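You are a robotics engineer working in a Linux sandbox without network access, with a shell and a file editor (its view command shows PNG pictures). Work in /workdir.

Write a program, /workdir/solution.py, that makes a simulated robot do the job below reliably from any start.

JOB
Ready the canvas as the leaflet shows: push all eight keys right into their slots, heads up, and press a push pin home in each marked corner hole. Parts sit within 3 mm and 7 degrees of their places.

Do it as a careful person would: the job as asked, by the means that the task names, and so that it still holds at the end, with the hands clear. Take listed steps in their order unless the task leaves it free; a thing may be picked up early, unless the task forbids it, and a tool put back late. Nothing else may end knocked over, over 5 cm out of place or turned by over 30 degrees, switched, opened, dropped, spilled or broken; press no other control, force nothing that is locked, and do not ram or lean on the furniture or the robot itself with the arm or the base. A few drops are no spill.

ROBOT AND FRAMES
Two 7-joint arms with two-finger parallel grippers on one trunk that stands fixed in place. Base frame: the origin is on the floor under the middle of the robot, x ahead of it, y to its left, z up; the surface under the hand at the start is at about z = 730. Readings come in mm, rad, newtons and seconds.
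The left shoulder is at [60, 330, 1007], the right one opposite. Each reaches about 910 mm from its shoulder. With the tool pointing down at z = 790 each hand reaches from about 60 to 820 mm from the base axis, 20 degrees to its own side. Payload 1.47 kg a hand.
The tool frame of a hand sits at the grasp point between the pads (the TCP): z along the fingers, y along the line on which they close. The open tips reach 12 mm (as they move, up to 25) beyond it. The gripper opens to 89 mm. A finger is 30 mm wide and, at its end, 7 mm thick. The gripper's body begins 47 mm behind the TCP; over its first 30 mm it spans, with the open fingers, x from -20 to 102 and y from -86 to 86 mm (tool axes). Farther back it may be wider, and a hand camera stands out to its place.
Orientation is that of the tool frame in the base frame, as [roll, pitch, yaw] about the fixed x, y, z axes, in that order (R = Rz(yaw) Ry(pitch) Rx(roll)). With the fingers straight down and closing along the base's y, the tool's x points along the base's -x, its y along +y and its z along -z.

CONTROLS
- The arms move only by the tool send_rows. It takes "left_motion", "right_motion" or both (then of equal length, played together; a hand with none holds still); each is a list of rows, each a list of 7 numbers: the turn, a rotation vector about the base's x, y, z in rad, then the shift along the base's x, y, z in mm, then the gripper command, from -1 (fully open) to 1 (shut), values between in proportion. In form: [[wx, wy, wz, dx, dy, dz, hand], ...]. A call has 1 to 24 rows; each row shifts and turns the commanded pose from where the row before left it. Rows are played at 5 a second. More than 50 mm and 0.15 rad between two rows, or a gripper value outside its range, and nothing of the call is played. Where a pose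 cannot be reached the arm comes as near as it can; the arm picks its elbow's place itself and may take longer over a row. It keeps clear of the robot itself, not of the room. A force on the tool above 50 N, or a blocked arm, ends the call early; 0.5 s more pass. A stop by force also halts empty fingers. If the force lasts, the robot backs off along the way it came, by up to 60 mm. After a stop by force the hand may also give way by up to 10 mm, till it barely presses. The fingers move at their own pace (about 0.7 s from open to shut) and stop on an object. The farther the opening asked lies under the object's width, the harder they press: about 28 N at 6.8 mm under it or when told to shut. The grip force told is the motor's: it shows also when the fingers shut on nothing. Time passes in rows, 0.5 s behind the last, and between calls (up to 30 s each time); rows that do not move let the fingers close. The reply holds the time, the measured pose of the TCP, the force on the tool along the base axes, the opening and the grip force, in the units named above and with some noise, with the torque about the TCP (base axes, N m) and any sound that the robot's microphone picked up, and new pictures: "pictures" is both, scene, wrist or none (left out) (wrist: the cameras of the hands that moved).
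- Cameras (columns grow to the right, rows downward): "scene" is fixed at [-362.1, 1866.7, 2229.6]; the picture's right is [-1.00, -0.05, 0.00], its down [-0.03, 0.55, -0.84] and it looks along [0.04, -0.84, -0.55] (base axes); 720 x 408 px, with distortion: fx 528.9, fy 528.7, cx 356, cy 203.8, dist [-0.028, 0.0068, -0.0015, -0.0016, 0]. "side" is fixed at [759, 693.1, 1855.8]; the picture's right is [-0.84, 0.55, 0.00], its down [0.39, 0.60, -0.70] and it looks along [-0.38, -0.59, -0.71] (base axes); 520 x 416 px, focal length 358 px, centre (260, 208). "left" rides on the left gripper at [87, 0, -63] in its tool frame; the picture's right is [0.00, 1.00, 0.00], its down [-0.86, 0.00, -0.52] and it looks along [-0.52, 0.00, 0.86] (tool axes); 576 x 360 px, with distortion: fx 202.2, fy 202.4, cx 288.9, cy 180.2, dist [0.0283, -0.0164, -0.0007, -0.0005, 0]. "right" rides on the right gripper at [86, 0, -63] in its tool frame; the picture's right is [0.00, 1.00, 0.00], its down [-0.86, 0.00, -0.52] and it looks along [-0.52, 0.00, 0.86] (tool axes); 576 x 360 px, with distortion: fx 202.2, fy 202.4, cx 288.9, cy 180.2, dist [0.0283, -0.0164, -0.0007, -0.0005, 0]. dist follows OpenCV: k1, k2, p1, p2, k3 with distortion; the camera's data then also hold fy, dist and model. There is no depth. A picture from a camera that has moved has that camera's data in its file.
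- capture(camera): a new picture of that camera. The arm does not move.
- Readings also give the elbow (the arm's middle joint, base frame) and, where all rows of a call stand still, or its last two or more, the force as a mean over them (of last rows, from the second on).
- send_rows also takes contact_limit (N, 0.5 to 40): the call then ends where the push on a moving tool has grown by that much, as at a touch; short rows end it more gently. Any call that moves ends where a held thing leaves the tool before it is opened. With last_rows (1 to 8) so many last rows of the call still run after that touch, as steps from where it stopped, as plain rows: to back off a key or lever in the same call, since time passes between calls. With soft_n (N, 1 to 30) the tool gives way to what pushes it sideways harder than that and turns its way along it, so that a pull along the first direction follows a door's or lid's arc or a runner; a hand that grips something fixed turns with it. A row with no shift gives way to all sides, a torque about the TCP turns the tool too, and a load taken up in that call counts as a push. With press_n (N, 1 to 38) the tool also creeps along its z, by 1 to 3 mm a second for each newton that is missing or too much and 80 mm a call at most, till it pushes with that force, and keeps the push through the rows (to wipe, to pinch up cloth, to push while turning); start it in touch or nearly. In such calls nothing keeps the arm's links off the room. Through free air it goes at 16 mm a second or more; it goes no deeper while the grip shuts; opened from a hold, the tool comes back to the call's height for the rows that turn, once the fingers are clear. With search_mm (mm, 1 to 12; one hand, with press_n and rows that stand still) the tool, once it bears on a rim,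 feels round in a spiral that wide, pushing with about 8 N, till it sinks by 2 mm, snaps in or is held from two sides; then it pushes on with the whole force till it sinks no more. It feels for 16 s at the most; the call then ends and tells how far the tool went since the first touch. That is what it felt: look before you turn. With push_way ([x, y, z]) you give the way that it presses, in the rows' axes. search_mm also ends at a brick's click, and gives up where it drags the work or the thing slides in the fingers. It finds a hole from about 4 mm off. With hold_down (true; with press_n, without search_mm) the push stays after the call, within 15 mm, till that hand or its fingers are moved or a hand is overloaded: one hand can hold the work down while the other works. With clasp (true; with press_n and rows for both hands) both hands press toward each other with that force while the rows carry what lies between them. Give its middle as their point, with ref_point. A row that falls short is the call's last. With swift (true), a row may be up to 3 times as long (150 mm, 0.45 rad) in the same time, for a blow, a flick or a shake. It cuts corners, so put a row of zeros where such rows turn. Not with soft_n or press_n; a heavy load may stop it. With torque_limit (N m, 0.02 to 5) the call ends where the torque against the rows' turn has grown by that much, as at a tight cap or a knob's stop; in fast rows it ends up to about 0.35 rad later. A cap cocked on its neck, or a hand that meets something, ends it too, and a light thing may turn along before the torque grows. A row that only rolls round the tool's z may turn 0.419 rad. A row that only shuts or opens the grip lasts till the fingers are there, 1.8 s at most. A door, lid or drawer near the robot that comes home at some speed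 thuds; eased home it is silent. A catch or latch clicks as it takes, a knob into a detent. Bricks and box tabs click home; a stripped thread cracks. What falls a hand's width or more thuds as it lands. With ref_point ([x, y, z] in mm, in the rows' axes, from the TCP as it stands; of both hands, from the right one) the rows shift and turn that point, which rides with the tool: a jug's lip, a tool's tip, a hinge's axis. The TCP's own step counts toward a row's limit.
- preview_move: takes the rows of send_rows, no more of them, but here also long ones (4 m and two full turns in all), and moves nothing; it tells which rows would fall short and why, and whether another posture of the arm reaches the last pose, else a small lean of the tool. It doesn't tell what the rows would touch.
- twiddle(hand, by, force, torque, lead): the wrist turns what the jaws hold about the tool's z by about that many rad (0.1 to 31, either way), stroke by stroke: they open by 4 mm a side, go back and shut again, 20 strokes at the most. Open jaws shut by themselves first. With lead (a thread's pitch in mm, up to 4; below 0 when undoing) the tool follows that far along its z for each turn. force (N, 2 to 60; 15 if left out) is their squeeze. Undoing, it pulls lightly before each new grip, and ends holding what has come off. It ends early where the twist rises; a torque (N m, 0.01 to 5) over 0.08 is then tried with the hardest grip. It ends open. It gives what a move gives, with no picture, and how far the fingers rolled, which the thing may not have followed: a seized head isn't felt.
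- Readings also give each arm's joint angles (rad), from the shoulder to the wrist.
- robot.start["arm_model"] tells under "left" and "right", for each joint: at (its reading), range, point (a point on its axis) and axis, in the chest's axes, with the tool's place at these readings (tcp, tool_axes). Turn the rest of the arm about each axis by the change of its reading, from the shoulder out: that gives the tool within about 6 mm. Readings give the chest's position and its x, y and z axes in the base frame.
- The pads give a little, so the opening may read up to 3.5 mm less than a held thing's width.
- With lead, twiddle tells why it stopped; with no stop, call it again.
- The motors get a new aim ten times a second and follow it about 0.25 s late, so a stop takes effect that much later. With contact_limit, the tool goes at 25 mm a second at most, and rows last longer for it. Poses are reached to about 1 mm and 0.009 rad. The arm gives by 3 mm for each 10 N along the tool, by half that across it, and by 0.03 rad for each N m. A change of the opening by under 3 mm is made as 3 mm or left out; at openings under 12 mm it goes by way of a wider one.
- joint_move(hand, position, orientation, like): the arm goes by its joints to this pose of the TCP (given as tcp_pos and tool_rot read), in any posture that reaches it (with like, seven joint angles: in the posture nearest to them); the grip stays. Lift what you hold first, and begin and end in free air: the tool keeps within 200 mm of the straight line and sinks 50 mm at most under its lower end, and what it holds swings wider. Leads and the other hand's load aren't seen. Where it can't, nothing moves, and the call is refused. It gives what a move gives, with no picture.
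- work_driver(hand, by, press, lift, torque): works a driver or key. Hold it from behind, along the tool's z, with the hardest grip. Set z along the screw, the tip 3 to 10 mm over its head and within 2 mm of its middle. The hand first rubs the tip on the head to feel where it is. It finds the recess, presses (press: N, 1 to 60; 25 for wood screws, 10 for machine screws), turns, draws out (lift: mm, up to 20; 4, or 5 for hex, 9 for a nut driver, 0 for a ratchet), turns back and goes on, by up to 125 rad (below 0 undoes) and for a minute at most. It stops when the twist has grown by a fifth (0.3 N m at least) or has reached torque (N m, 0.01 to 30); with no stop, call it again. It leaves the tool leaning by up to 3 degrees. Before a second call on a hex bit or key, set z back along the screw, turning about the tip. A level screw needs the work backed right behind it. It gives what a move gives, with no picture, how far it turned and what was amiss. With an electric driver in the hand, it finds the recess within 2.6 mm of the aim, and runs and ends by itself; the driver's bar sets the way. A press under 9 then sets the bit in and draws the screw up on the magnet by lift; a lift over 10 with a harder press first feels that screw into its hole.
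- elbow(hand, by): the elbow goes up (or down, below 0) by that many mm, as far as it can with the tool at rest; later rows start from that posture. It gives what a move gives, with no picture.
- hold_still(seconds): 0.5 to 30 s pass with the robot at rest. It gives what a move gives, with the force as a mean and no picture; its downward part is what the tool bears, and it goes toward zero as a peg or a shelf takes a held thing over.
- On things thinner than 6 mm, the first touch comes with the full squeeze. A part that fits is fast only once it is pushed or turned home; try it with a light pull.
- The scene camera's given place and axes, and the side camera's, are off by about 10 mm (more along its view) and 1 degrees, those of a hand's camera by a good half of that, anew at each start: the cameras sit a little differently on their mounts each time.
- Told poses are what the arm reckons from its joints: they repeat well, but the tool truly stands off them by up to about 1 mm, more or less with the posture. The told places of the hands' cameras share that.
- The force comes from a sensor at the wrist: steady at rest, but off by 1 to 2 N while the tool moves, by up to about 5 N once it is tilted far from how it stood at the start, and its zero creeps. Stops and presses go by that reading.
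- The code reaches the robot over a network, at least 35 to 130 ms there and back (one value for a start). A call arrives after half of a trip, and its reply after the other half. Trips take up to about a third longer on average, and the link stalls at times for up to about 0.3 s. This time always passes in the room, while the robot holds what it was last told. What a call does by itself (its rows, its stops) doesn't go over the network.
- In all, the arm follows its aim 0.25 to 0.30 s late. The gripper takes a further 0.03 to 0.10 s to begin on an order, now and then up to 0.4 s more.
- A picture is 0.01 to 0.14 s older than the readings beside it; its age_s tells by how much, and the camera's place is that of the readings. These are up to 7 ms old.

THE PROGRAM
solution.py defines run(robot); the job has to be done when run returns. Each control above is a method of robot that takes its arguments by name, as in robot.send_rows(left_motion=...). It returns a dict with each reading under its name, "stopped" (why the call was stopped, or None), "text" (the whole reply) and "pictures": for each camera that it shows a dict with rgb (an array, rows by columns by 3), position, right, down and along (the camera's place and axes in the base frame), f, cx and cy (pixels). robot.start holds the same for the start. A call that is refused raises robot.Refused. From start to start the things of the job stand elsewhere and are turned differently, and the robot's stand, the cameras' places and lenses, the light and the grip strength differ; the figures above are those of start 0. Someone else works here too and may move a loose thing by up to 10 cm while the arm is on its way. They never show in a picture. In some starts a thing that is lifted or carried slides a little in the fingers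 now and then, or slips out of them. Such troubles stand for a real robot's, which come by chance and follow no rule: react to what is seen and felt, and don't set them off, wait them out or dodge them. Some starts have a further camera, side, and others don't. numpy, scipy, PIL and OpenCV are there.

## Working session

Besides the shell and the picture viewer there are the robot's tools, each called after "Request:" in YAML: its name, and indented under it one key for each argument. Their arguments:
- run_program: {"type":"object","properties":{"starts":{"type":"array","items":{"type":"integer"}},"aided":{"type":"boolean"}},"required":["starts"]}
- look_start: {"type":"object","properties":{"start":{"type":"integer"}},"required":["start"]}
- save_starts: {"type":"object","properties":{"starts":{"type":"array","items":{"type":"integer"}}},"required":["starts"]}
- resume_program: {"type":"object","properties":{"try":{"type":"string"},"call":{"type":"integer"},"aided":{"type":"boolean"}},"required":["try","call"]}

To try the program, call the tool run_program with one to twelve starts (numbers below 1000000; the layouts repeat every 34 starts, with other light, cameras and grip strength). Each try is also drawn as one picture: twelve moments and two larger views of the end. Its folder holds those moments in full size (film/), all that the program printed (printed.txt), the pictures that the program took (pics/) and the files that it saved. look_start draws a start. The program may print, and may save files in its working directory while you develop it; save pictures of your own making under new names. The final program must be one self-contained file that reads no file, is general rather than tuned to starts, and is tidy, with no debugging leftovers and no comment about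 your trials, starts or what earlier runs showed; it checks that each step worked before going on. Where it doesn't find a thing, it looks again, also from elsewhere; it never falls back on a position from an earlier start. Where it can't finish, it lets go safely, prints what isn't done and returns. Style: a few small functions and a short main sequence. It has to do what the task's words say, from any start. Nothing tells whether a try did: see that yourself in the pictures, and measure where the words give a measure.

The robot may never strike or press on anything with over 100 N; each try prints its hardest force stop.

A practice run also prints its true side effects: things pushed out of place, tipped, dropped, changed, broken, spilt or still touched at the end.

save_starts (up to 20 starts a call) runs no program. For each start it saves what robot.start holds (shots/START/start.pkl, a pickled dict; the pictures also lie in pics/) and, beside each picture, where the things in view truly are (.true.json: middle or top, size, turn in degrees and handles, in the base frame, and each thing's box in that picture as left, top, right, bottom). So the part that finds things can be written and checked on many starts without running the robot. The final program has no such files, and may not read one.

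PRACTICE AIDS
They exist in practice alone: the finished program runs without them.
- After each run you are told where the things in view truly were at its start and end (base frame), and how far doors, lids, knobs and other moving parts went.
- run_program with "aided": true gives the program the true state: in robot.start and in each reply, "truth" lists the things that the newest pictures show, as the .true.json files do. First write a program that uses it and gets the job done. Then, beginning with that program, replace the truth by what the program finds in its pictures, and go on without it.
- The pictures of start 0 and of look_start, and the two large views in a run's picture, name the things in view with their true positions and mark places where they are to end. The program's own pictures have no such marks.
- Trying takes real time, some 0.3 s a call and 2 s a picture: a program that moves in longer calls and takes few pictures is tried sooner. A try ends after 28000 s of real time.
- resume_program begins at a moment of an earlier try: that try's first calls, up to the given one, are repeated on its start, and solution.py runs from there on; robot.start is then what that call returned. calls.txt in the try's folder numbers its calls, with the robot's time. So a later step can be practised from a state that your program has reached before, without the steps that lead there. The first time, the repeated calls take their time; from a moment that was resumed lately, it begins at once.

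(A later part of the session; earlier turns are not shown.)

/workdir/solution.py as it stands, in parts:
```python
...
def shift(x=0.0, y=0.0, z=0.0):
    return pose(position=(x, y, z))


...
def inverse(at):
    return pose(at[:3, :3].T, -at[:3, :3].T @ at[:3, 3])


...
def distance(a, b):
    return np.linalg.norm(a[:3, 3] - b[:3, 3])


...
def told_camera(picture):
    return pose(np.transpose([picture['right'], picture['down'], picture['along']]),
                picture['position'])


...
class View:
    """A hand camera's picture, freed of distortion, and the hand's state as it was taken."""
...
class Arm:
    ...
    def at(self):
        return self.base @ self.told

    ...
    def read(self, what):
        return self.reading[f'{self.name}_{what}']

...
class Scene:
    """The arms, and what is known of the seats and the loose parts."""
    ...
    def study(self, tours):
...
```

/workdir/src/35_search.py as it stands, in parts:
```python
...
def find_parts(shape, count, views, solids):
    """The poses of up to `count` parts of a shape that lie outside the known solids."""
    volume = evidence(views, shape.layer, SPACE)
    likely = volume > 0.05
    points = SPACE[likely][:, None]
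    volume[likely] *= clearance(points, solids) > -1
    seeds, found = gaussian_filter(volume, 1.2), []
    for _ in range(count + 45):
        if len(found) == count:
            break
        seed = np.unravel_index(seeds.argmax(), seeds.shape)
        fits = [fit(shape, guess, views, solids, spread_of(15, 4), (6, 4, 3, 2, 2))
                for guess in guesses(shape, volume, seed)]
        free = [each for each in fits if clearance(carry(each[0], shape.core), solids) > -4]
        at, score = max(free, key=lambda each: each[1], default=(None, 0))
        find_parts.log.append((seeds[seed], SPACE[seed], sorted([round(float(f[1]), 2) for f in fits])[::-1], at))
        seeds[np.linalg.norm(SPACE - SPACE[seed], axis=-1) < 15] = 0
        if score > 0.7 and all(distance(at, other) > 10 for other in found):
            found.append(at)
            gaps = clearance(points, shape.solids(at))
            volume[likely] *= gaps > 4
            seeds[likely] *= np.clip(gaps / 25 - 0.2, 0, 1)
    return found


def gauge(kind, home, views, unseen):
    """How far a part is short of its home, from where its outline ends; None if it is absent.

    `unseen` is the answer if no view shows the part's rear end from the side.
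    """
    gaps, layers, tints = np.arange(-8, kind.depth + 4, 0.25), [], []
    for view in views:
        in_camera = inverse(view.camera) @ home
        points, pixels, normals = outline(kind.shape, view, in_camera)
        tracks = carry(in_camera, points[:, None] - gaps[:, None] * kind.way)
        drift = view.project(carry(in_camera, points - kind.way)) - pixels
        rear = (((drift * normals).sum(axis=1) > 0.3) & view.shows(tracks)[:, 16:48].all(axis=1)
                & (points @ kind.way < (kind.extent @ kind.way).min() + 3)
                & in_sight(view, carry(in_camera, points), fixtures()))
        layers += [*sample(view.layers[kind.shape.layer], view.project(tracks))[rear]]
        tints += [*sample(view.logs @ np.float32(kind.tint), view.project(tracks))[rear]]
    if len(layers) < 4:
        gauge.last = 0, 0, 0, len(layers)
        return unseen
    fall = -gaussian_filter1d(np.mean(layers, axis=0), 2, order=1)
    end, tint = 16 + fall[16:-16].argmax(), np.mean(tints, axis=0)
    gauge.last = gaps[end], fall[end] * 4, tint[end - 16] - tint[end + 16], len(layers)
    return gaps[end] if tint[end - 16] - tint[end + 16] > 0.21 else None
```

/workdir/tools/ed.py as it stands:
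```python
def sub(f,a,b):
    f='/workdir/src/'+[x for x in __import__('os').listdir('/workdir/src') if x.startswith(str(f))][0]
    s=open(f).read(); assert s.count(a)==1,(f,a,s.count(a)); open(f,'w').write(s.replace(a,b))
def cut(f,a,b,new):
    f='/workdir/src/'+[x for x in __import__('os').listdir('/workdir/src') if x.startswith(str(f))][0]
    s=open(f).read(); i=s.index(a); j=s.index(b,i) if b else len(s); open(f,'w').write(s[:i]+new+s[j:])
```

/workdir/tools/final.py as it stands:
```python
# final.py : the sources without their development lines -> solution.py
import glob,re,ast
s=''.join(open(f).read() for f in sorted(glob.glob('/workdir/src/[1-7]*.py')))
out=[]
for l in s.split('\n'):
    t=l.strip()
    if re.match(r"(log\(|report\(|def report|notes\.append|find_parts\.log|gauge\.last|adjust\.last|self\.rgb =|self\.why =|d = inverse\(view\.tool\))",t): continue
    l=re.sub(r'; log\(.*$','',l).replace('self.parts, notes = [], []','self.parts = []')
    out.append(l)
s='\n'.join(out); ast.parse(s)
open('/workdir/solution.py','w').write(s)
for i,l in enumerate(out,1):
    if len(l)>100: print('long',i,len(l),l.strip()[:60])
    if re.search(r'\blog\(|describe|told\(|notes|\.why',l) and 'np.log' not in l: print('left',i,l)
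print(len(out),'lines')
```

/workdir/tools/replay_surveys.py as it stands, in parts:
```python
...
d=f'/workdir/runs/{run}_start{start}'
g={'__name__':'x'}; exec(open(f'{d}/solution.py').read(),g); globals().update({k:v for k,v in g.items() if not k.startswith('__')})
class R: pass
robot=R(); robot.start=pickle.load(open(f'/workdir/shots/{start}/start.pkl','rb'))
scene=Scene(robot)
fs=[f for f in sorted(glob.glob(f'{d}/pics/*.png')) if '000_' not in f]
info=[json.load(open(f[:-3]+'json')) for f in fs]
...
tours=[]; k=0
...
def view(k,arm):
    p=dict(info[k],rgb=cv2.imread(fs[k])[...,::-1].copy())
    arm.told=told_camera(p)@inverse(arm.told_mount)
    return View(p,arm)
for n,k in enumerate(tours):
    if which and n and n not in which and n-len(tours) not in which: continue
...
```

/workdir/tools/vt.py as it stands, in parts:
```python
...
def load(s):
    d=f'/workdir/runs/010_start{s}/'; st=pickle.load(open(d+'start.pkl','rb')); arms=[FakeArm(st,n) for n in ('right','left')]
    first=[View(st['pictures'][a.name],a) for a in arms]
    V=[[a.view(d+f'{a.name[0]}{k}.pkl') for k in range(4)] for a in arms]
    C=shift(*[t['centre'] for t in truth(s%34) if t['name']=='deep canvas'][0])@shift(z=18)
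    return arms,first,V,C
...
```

```bash
cd /workdir && python3 - <<'EOF'
import cv2,glob,numpy as np,os
fs=sorted(glob.glob('/workdir/runs/030_start142/pics/*.png'),key=lambda f:int(os.path.basename(f).split('_')[0]))
fs=[f for f in fs if 440<=int(os.path.basename(f).split('_')[0])<=880]
print([os.path.basename(f)[:-4] for f in fs])
import json
low=[f for f in fs if abs(json.load(open(f[:-3]+'json'))['position'][2]-961)>8 or abs(json.load(open(f[:-3]+'json'))['along'][2]+0.856)>0.02]
print([os.path.basename(f)[:-4] for f in low])
ims=[cv2.putText(cv2.imread(f),os.path.basename(f)[:-4],(5,20),0,0.6,(0,255,255),1) for f in low][:15]
while len(ims)%3: ims.append(0*ims[0])
cv2.imwrite('/workdir/view/p142.png',np.vstack([np.hstack(ims[i:i+3]) for i in range(0,len(ims),3)]))
EOF
grep -h "gaps\|/[0-9-]*/" runs/017*/log.txt | head -4 | cut -c1-300
```

```text
['440_left', '456_right', '473_right', '477_right', '482_right', '486_right', '494_left', '498_left', '503_left', '507_left', '514_left', '528_left', '533_left', '543_left', '578_left', '597_right', '601_right', '606_right', '610_right', '617_left', '621_left', '627_left', '631_left', '636_left', '645_left', '680_left', '714_left', '733_right', '738_right', '743_right', '747_right', '754_left', '758_left', '762_left', '766_left', '774_right', '784_right', '799_right', '814_right', '830_right', '836_right', '846_right', '865_right']
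['440_left', '456_right', '514_left', '528_left', '533_left', '543_left', '578_left', '636_left', '645_left', '680_left', '714_left', '774_right', '784_right', '799_right', '814_right', '830_right', '836_right', '846_right', '865_right']
   51 gaps None/2/73 None/1/60 None/1/52 None/0/59 None/1/55 None/1/68 None/2/73 None/1/70 None/0/45 None/0/30 None/4/43 None/-0/32 loose ppppkkkkkkkk
  240 gaps 0.75/39/72 -1.25/49/56 0.5/46/53 -1.5/52/52 None/5/62 None/8/69 None/5/69 None/7/79 None/0/36 None/0/38 None/1/43 None/-0/32 loose ppppkkkk
  404 gaps 0.25/38/55 -1.25/50/50 1.0/43/81 -1.5/53/60 -0.5/67/49 -0.5/39/63 -0.25/67/62 None/4/77 None/0/42 None/0/33 None/0/31 None/0/34 loose ppppk
  495 gaps 1.0/36/80 -1.5/50/58 0.5/43/53 -1.25/51/54 -0.5/64/62 0.0/41/68 -0.25/62/61 -0.25/42/78 None/-0/36 None/0/40 None/1/43 None/0/30 loose pppp
```

View /workdir/view/p142.png

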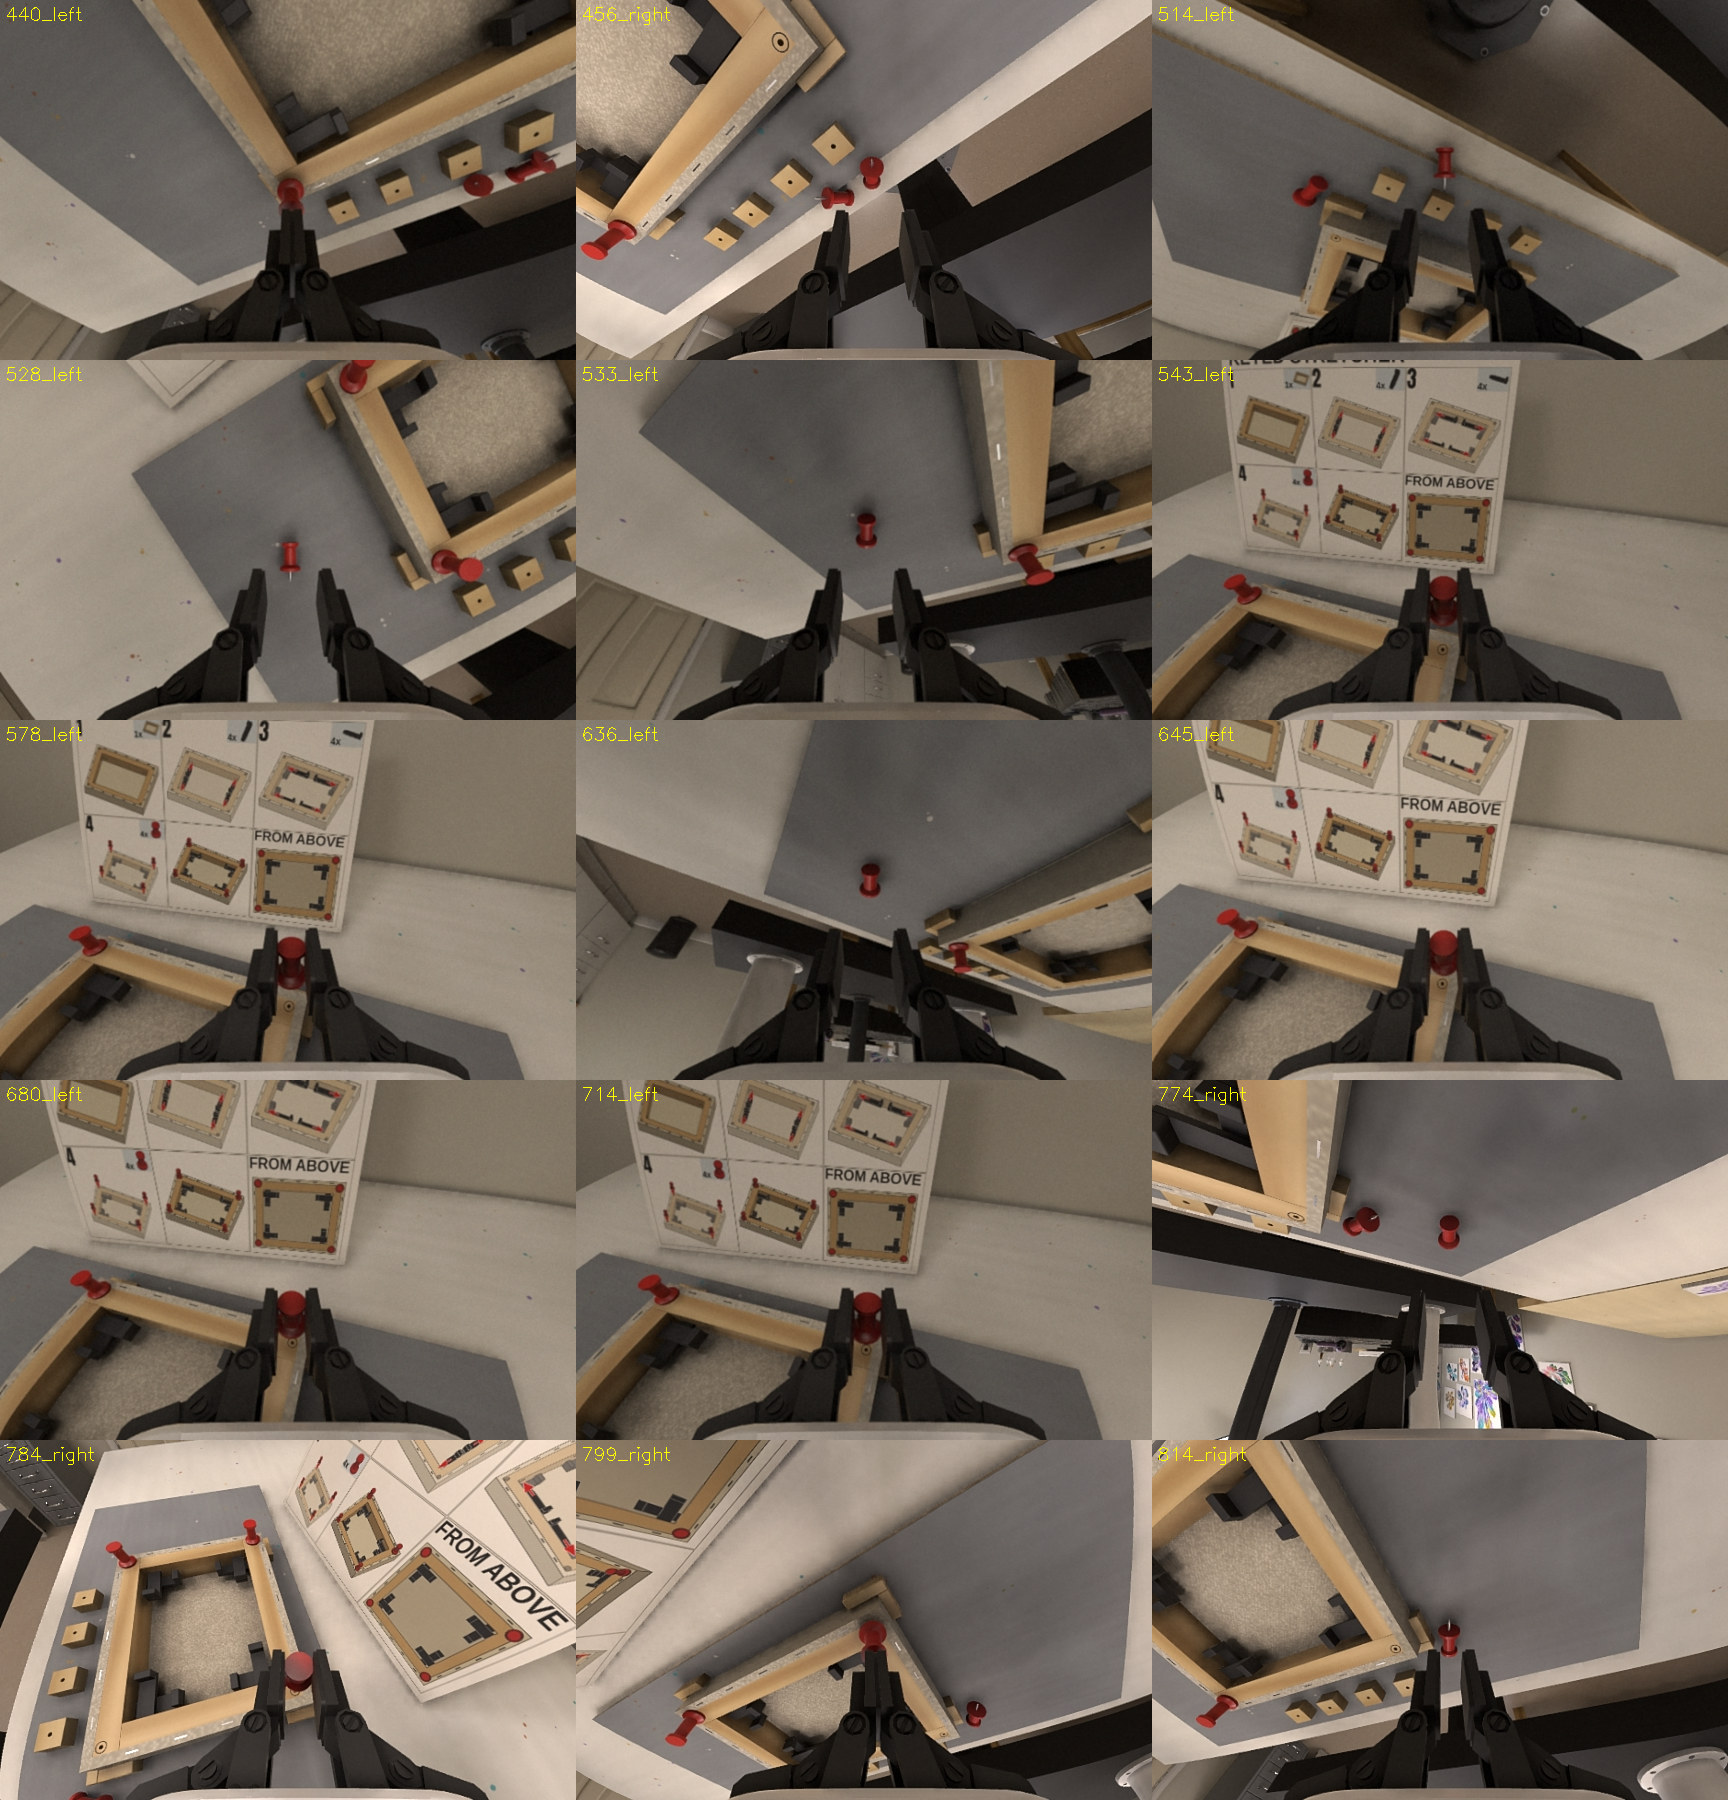

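```bash
cd /workdir && python3 - <<'EOF'
import glob,re,numpy as np
K={0:[],1:[]};P={0:[],1:[]}
for f in glob.glob('/workdir/runs/01[5-8]*/log.txt'):
    for l in open(f):
        if ' gaps ' in l:
            for i,t in enumerate(re.findall(r'(\S+)/(\S+)/(\d+)',l)):
                (K if i<8 else P)[int(t[0]!='None')].append(float(t[1]))
for n,D in (('key',K),('pin',P)): print(n,'absent top',np.sort(D[0])[-12:],len(D[0]),'present bottom',np.sort(D[1])[:12],len(D[1]))
EOF
cat > /tmp/dbg146.py <<'EOF'
import sys
start=sys.argv[1]
src=open('/workdir/tools/replay_surveys.py').read().split("for n,k in enumerate(tours):")[0]
src=src.replace("open(f'{d}/solution.py').read()","open(f'{d}/solution.py').read().replace('    return gaps[end] if tint','    print(f\"{gaps[end]}/{100*(tint[end - 16] - tint[end + 16]):.0f}/{len(layers)}\",end=\" \")\\n    return gaps[end] if tint')")
sys.argv=['x','030',start]; exec(src)
for k in tours[:1 if start=='145' else 9]:
    scene.study([[view(k+4*a+j,arm) for j in range(4)] for a,arm in enumerate(scene.arms)]); print()
    if start=='145':
        for p in scene.parts: print(p.kind.name,p.at[:3,3],p.at[:3,0],p.at[:3,2])
EOF
python3 /tmp/dbg146.py 146; python3 /tmp/dbg146.py 145
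```

```text
key absent top [ 8.  8.  8.  9.  9.  9.  9.  9.  9.  9. 10. 10.] 418 present bottom [32. 34. 34. 35. 36. 36. 36. 36. 36. 36. 36. 37.] 742
pin absent top [1. 1. 1. 1. 1. 1. 1. 1. 2. 3. 4. 5.] 445 present bottom [30. 30. 31. 31. 33. 33. 34. 34. 34. 34. 34. 35.] 135
-1.0/1/56 -0.5/0/56 4.25/2/61 11.5/0/51 -3.25/2/68 3.5/1/80 19.75/0/65 0.5/1/70 10.25/0/43 -4.0/0/36 1.75/-0/24 7.25/0/34 
0.5/40/52 -1.25/49/53 0.75/38/74 -1.5/53/53 12.5/4/64 -2.25/6/82 -4.0/4/62 -4.0/6/71 4.75/0/43 5.75/0/31 4.25/0/29 7.25/-0/26 
0.0/37/53 -1.0/52/50 2.0/35/76 -2.0/51/55 -0.75/61/65 -0.5/40/81 0.0/65/64 0.0/45/71 4.0/0/43 5.75/0/35 5.25/0/27 6.25/0/29 
1.5/37/53 -1.75/51/49 12.25/15/77 -1.5/52/55 -0.25/63/63 -0.5/39/82 0.75/63/65 -0.5/44/72 -0.5/49/42 1.0/30/31 0.25/47/30 -0.25/39/24 
0.5/48/65 -1.5/51/61 1.25/40/66 -1.5/54/56 -0.5/62/53 -0.25/40/62 0.25/67/67 -0.75/38/68 0.25/52/39 0.25/45/18 -0.25/48/45 0.25/43/23 
-1.25/1/76 0.0/1/58 3.75/1/50 -1.75/0/51 6.5/1/64 17.75/0/68 16.75/2/69 19.25/0/77 5.5/-0/24 -0.25/0/35 4.25/-0/41 -4.0/0/29 
pin [-155.3  -30.2  -20.4] [ 1. -0. -0.] [0. 0. 1.]
pin [-184.2   84.5  -24.3] [ 0.9 -0.1 -0.3] [ 0.1  1.  -0.1]
pin [-213.7 -124.1  -35. ] [0.5 0.6 0.6] [-0.7  0.7 -0.1]
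pin [-179.4   37.5  -23.8] [-0.3  0.1  0.9] [-0.9 -0.1 -0.3]
key [-128.  -241.9  -36.1] [-0.  1.  0.] [ 0. -0.  1.]
key [ -76.6 -242.   -36.2] [ 0.  1. -0.] [0. 0. 1.]
key [ -17.7 -241.9  -36.2] [-0.1  1.  -0. ] [-0.  0.  1.]
key [  33.6 -241.9  -36.4] [0. 1. 0.] [-0. -0.  1.]
key [-127.1  241.7  -35.7] [-0.1 -1.   0. ] [0. 0. 1.]
key [ 31.6 242.  -36. ] [ 0.1 -1.  -0. ] [-0. -0.  1.]
key [ -79.2 -240.9  -22.5] [ 0.1  1.  -0.1] [ 0.6 -0.2 -0.8]
key [-16.8 242.  -36. ] [-0.1 -1.   0. ] [-0.  0.  1.]
```

```bash
cd /workdir && grep -n -A8 "if len(layers) < 4" src/35_search.py && python3 - <<'EOF'
exec(open('/workdir/tools/ed.py').read())
sub(35,"""    seeds, found = gaussian_filter(volume, 1.2), []
""","""    seeds, found, middle = gaussian_filter(volume, 1.2), [], shift(*shape.core.mean(axis=0))
""")
sub(35,"all(distance(at, other) > 10 for other in found)","all(distance(at @ middle, other @ middle) > 10 for other in found)")
EOF
cat > tools/t_search2.py <<'EOF'
# redo all surveys of some tries offline with the present sources; keep the gauge profiles and the finds
import sys,re,glob,json,pickle,cv2,os,numpy as np
s=open('/tmp/cand.py').read()
s=s.replace("    fall = -gaussian_filter1d(np.mean(layers","    PROF.append((np.mean(layers,axis=0),np.mean(tints,axis=0),gaps))\n    fall = -gaussian_filter1d(np.mean(layers").replace("        return unseen","        PROF.append(None); return unseen")
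PROF=[]; g={'__name__':'x','PROF':PROF}; exec(s,g); globals().update({k:v for k,v in g.items() if not k.startswith('__')})
class R: pass
ALL=[]
for d in sys.argv[2:]:
    start=d.split('start')[1]; robot=R(); p=d+'/start.pkl'
    robot.start=pickle.load(open(p if os.path.exists(p) else f'/workdir/shots/{start}/start.pkl','rb'))
    scene=Scene(robot)
    fs=[f for f in sorted(glob.glob(f'{d}/pics/*.png'),key=lambda f:int(os.path.basename(f).split('_')[0])) if '/000_' not in f]
    info=[json.load(open(f[:-3]+'json')) for f in fs]
    high=[abs(i['position'][2]-961)<8 and abs(i['along'][2]+0.856)<0.02 for i in info]
    tours=[]; k=0
    while k<len(fs)-7:
        if all(high[k:k+8]) and all('right' in f for f in fs[k:k+4]) and all('left' in f for f in fs[k+4:k+8]): tours.append(k); k+=8
        else: k+=1
    def view(k,arm):
        p=dict(info[k],rgb=cv2.imread(fs[k])[...,::-1].copy())
        arm.told=told_camera(p)@inverse(arm.told_mount)
        return View(p,arm)
    for n,k in enumerate(tours):
        for s in scene.seats: s.gap=None
        PROF.clear()
        scene.study([[view(k+4*a+j,arm) for j in range(4)] for a,arm in enumerate(scene.arms)])
        gaps=[s.gap for s in scene.seats]
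        ALL.append((d,n,list(PROF),gaps,[(p.kind.name,p.at) for p in scene.parts]))
        if gaps.count(None)!=len(scene.parts): print(d,n,'missing',gaps.count(None)-len(scene.parts),flush=True)
pickle.dump(ALL,open(sys.argv[1],'wb'))
EOF
cp solution.py /tmp/keep.py; python3 tools/final.py; mv solution.py /tmp/cand.py; cp /tmp/keep.py solution.py; md5sum solution.py final_028.py
```

```text
84:    if len(layers) < 4:
85-        gauge.last = 0, 0, 0, len(layers)
86-        return unseen
87-    fall = -gaussian_filter1d(np.mean(layers, axis=0), 2, order=1)
88-    end, tint = 16 + fall[16:-16].argmax(), np.mean(tints, axis=0)
89-    gauge.last = gaps[end], fall[end] * 4, tint[end - 16] - tint[end + 16], len(layers)
90-    return gaps[end] if tint[end - 16] - tint[end + 16] > 0.21 else None
1133 lines
a5400b4ea2362c5151a3828d3e164066  solution.py
a5400b4ea2362c5151a3828d3e164066  final_028.py
```

Request:
save_starts:
  starts: [138,139,140,141,143,144]

```text
shots/138: start.pkl, pics/000_scene.true.json, pics/000_right.true.json, pics/000_left.true.json, pics/000_side.true.json
shots/139: start.pkl, pics/000_scene.true.json, pics/000_right.true.json, pics/000_left.true.json, pics/000_side.true.json
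shots/140: start.pkl, pics/000_scene.true.json, pics/000_right.true.json, pics/000_left.true.json, pics/000_side.true.json
shots/141: start.pkl, pics/000_scene.true.json, pics/000_right.true.json, pics/000_left.true.json, pics/000_side.true.json
shots/143: start.pkl, pics/000_scene.true.json, pics/000_right.true.json, pics/000_left.true.json, pics/000_side.true.json
shots/144: start.pkl, pics/000_scene.true.json, pics/000_right.true.json, pics/000_left.true.json, pics/000_side.true.json
```

```bash
cd /workdir && export OMP_NUM_THREADS=1 OPENBLAS_NUM_THREADS=1; (python3 tools/t_search2.py /tmp/s1.pkl runs/019* runs/016* runs/015_start6* > /tmp/s1.txt 2>&1) & python3 tools/t_search2.py /tmp/s2.pkl runs/030* runs/018* runs/017* > /tmp/s2.txt 2>&1; wait; cat /tmp/s1.txt /tmp/s2.txt
```

```text
Still running in the background as job /tmp/bash_jobs.1000/a9aaf593b3c9 (pid 8904).
```

```bash
cd /workdir && cat /tmp/s1.txt /tmp/s2.txt; python3 - <<'EOF'
import pickle,numpy as np
from scipy.ndimage import gaussian_filter1d
np.set_printoptions(suppress=True,precision=2,linewidth=200)
A=pickle.load(open('/tmp/s1.pkl','rb'))+pickle.load(open('/tmp/s2.pkl','rb'))
print(len(A),'surveys')
S={(k,p):[] for k in 'kp' for p in (0,1)}; G={}
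for d,n,prof,gaps,parts in A:
    for i,pr in enumerate(prof):
        if pr is None: continue
        lay,tint,gp=pr
        fall=-gaussian_filter1d(lay,2,order=1)[16:-16]; c=tint[:-32]-tint[32:]
        old=gaps[i]; ends=c>0.21
        new=gp[16:-16][(fall*c).argmax()] if ends.any() else None
        S['k' if i<8 else 'p',int(old is not None)].append(c.max())
        if new is not None: G.setdefault(i//4,[]).append((new,old if old is not None else np.nan))
        if (new is None)!=(old is None) or (new is not None and abs(new-old)>0.6): print(d,n,i,old,new,round(float(c.max()),2))
for k,v in S.items(): v=np.sort(v); print(k,len(v),v[:8] if k[1] else v[-8:])
for k,v in G.items(): print(k,np.nanpercentile(v,[0,1,50,99,100],axis=0).T.tolist())
d=[a for a in A if a[0].endswith('145')][0]
print([(k,a[:3,3].round().tolist()) for k,a in d[4] if k=='key'])
EOF
```

```text
runs/030_start146 3 missing 1
runs/017_start111 1 missing 1
235 surveys
runs/015_start65 2 4 -3.75 0.25 0.56
runs/030_start146 3 2 None 1.25 0.36
('k', 0) 698 [0.1  0.1  0.1  0.1  0.1  0.11 0.13 0.36]
('k', 1) 1182 [0.32 0.34 0.34 0.35 0.35 0.35 0.35 0.35]
('p', 0) 709 [0.02 0.03 0.03 0.04 0.04 0.05 0.05 0.06]
('p', 1) 229 [0.28 0.29 0.3  0.3  0.3  0.31 0.31 0.31]
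0 [[-2.0, -1.75, 0.0, 1.5, 2.75], [-2.0, -1.75, 0.0, 1.7299999999999898, 2.75]]
1 [[-2.25, -1.32, -0.25, 1.0, 2.25], [-3.75, -1.5, -0.25, 1.0, 2.25]]
2 [[-1.0, -1.0, 0.0, 1.0, 6.75], [-1.0, -1.0, 0.0, 1.1799999999999997, 6.75]]
[('key', [-128.0, -242.0, -36.0]), ('key', [-77.0, -242.0, -36.0]), ('key', [-18.0, -242.0, -36.0]), ('key', [34.0, -242.0, -36.0]), ('key', [-127.0, 242.0, -36.0]), ('key', [32.0, 242.0, -36.0]), ('key', [-17.0, 242.0, -36.0]), ('key', [-79.0, 242.0, -36.0])]
```

```bash
cd /workdir && python3 - <<'EOF'
exec(open('/workdir/tools/ed.py').read())
cut(35,"    fall = -gaussian_filter1d(np.mean(layers, axis=0), 2, order=1)",None,
"""    fall = -gaussian_filter1d(np.mean(layers, axis=0), 2, order=1)[16:-16]
    tint = np.mean(tints, axis=0)
    contrast = tint[:-32] - tint[32:]
    gauge.last = 0, 0, contrast.max(), len(layers)
    return gaps[16 + (fall * contrast).argmax()] if contrast.max() > 0.21 else None


""")
EOF
tail -c 300 src_bak_0402/35_search.py | cat -A | tail -5; head -3 src/40_arm.py; python3 tools/final.py && diff final_028.py solution.py; cp solution.py final_031.py
sed -e "s#open(f'{d}/solution.py')#open('/workdir/solution.py')#" tools/replay_surveys.py > /tmp/rs.py; python3 /tmp/rs.py 030 146 | grep gaps
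```

```text
seen$
    fall = -gaussian_filter1d(np.mean(layers, axis=0), 2, order=1)$
    end, tint = 16 + fall[16:-16].argmax(), np.mean(tints, axis=0)$
    gauge.last = gaps[end], fall[end] * 4, tint[end - 16] - tint[end + 16], len(layers)$
    return gaps[end] if tint[end - 16] - tint[end + 16] > 0.21 else None$


# ---------------------------------------------------------------- arms
1136 lines
529c529
<     seeds, found = gaussian_filter(volume, 1.2), []
---
>     seeds, found, middle = gaussian_filter(volume, 1.2), [], shift(*shape.core.mean(axis=0))
539c539
<         if score > 0.7 and all(distance(at, other) > 10 for other in found):
---
>         if score > 0.7 and all(distance(at @ middle, other @ middle) > 10 for other in found):
565,567c565,570
<     fall = -gaussian_filter1d(np.mean(layers, axis=0), 2, order=1)
<     end, tint = 16 + fall[16:-16].argmax(), np.mean(tints, axis=0)
<     return gaps[end] if tint[end - 16] - tint[end + 16] > 0.21 else None
---
>     fall = -gaussian_filter1d(np.mean(layers, axis=0), 2, order=1)[16:-16]
>     tint = np.mean(tints, axis=0)
>     contrast = tint[:-32] - tint[32:]
>     return gaps[16 + (fall * contrast).argmax()] if contrast.max() > 0.21 else None
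> 
> 
0 011_right.png gaps [None, None, None, None, None, None, None, None, None, None, None, None]
1 157_right.png gaps [0.5, -1.25, 0.75, -1.5, None, None, None, None, None, None, None, None]
2 308_right.png gaps [0.0, -1.0, 2.0, -1.75, -0.75, -0.5, 0.0, 0.0, None, None, None, None]
3 516_right.png gaps [1.0, -1.5, 1.25, -1.5, -0.25, -0.5, 0.5, -0.5, -0.5, 1.0, 0.25, 0.0]
4 560_right.png gaps [0.5, -1.5, 1.25, -1.5, -0.5, -0.25, 0.25, -0.75, 0.25, 0.25, -0.25, 0.25]
```

```bash
cd /workdir && python3 - <<'EOF'
f='/workdir/src/35_search.py'; s=open(f).read(); open(f,'w').write(s.rstrip('\n')+'\n')
EOF
python3 tools/final.py && cp solution.py final_031.py && sed -n 560,576p solution.py && python3 -c "
import re; s=open('/workdir/solution.py').read(); print('runs of 3+ blank lines:', len(re.findall(r'\n{4,}',s))); exec(s,{'__name__':'x'}); print('imports')"
```

```text
1134 lines
                & in_sight(view, carry(in_camera, points), fixtures()))
        layers += [*sample(view.layers[kind.shape.layer], view.project(tracks))[rear]]
        tints += [*sample(view.logs @ np.float32(kind.tint), view.project(tracks))[rear]]
    if len(layers) < 4:
        return unseen
    fall = -gaussian_filter1d(np.mean(layers, axis=0), 2, order=1)[16:-16]
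    tint = np.mean(tints, axis=0)
    contrast = tint[:-32] - tint[32:]
    return gaps[16 + (fall * contrast).argmax()] if contrast.max() > 0.21 else None


# ---------------------------------------------------------------- arms

class Setback(Exception):
    """A step did not work; the seat in question is tried afresh."""


runs of 3+ blank lines: 0
imports
```

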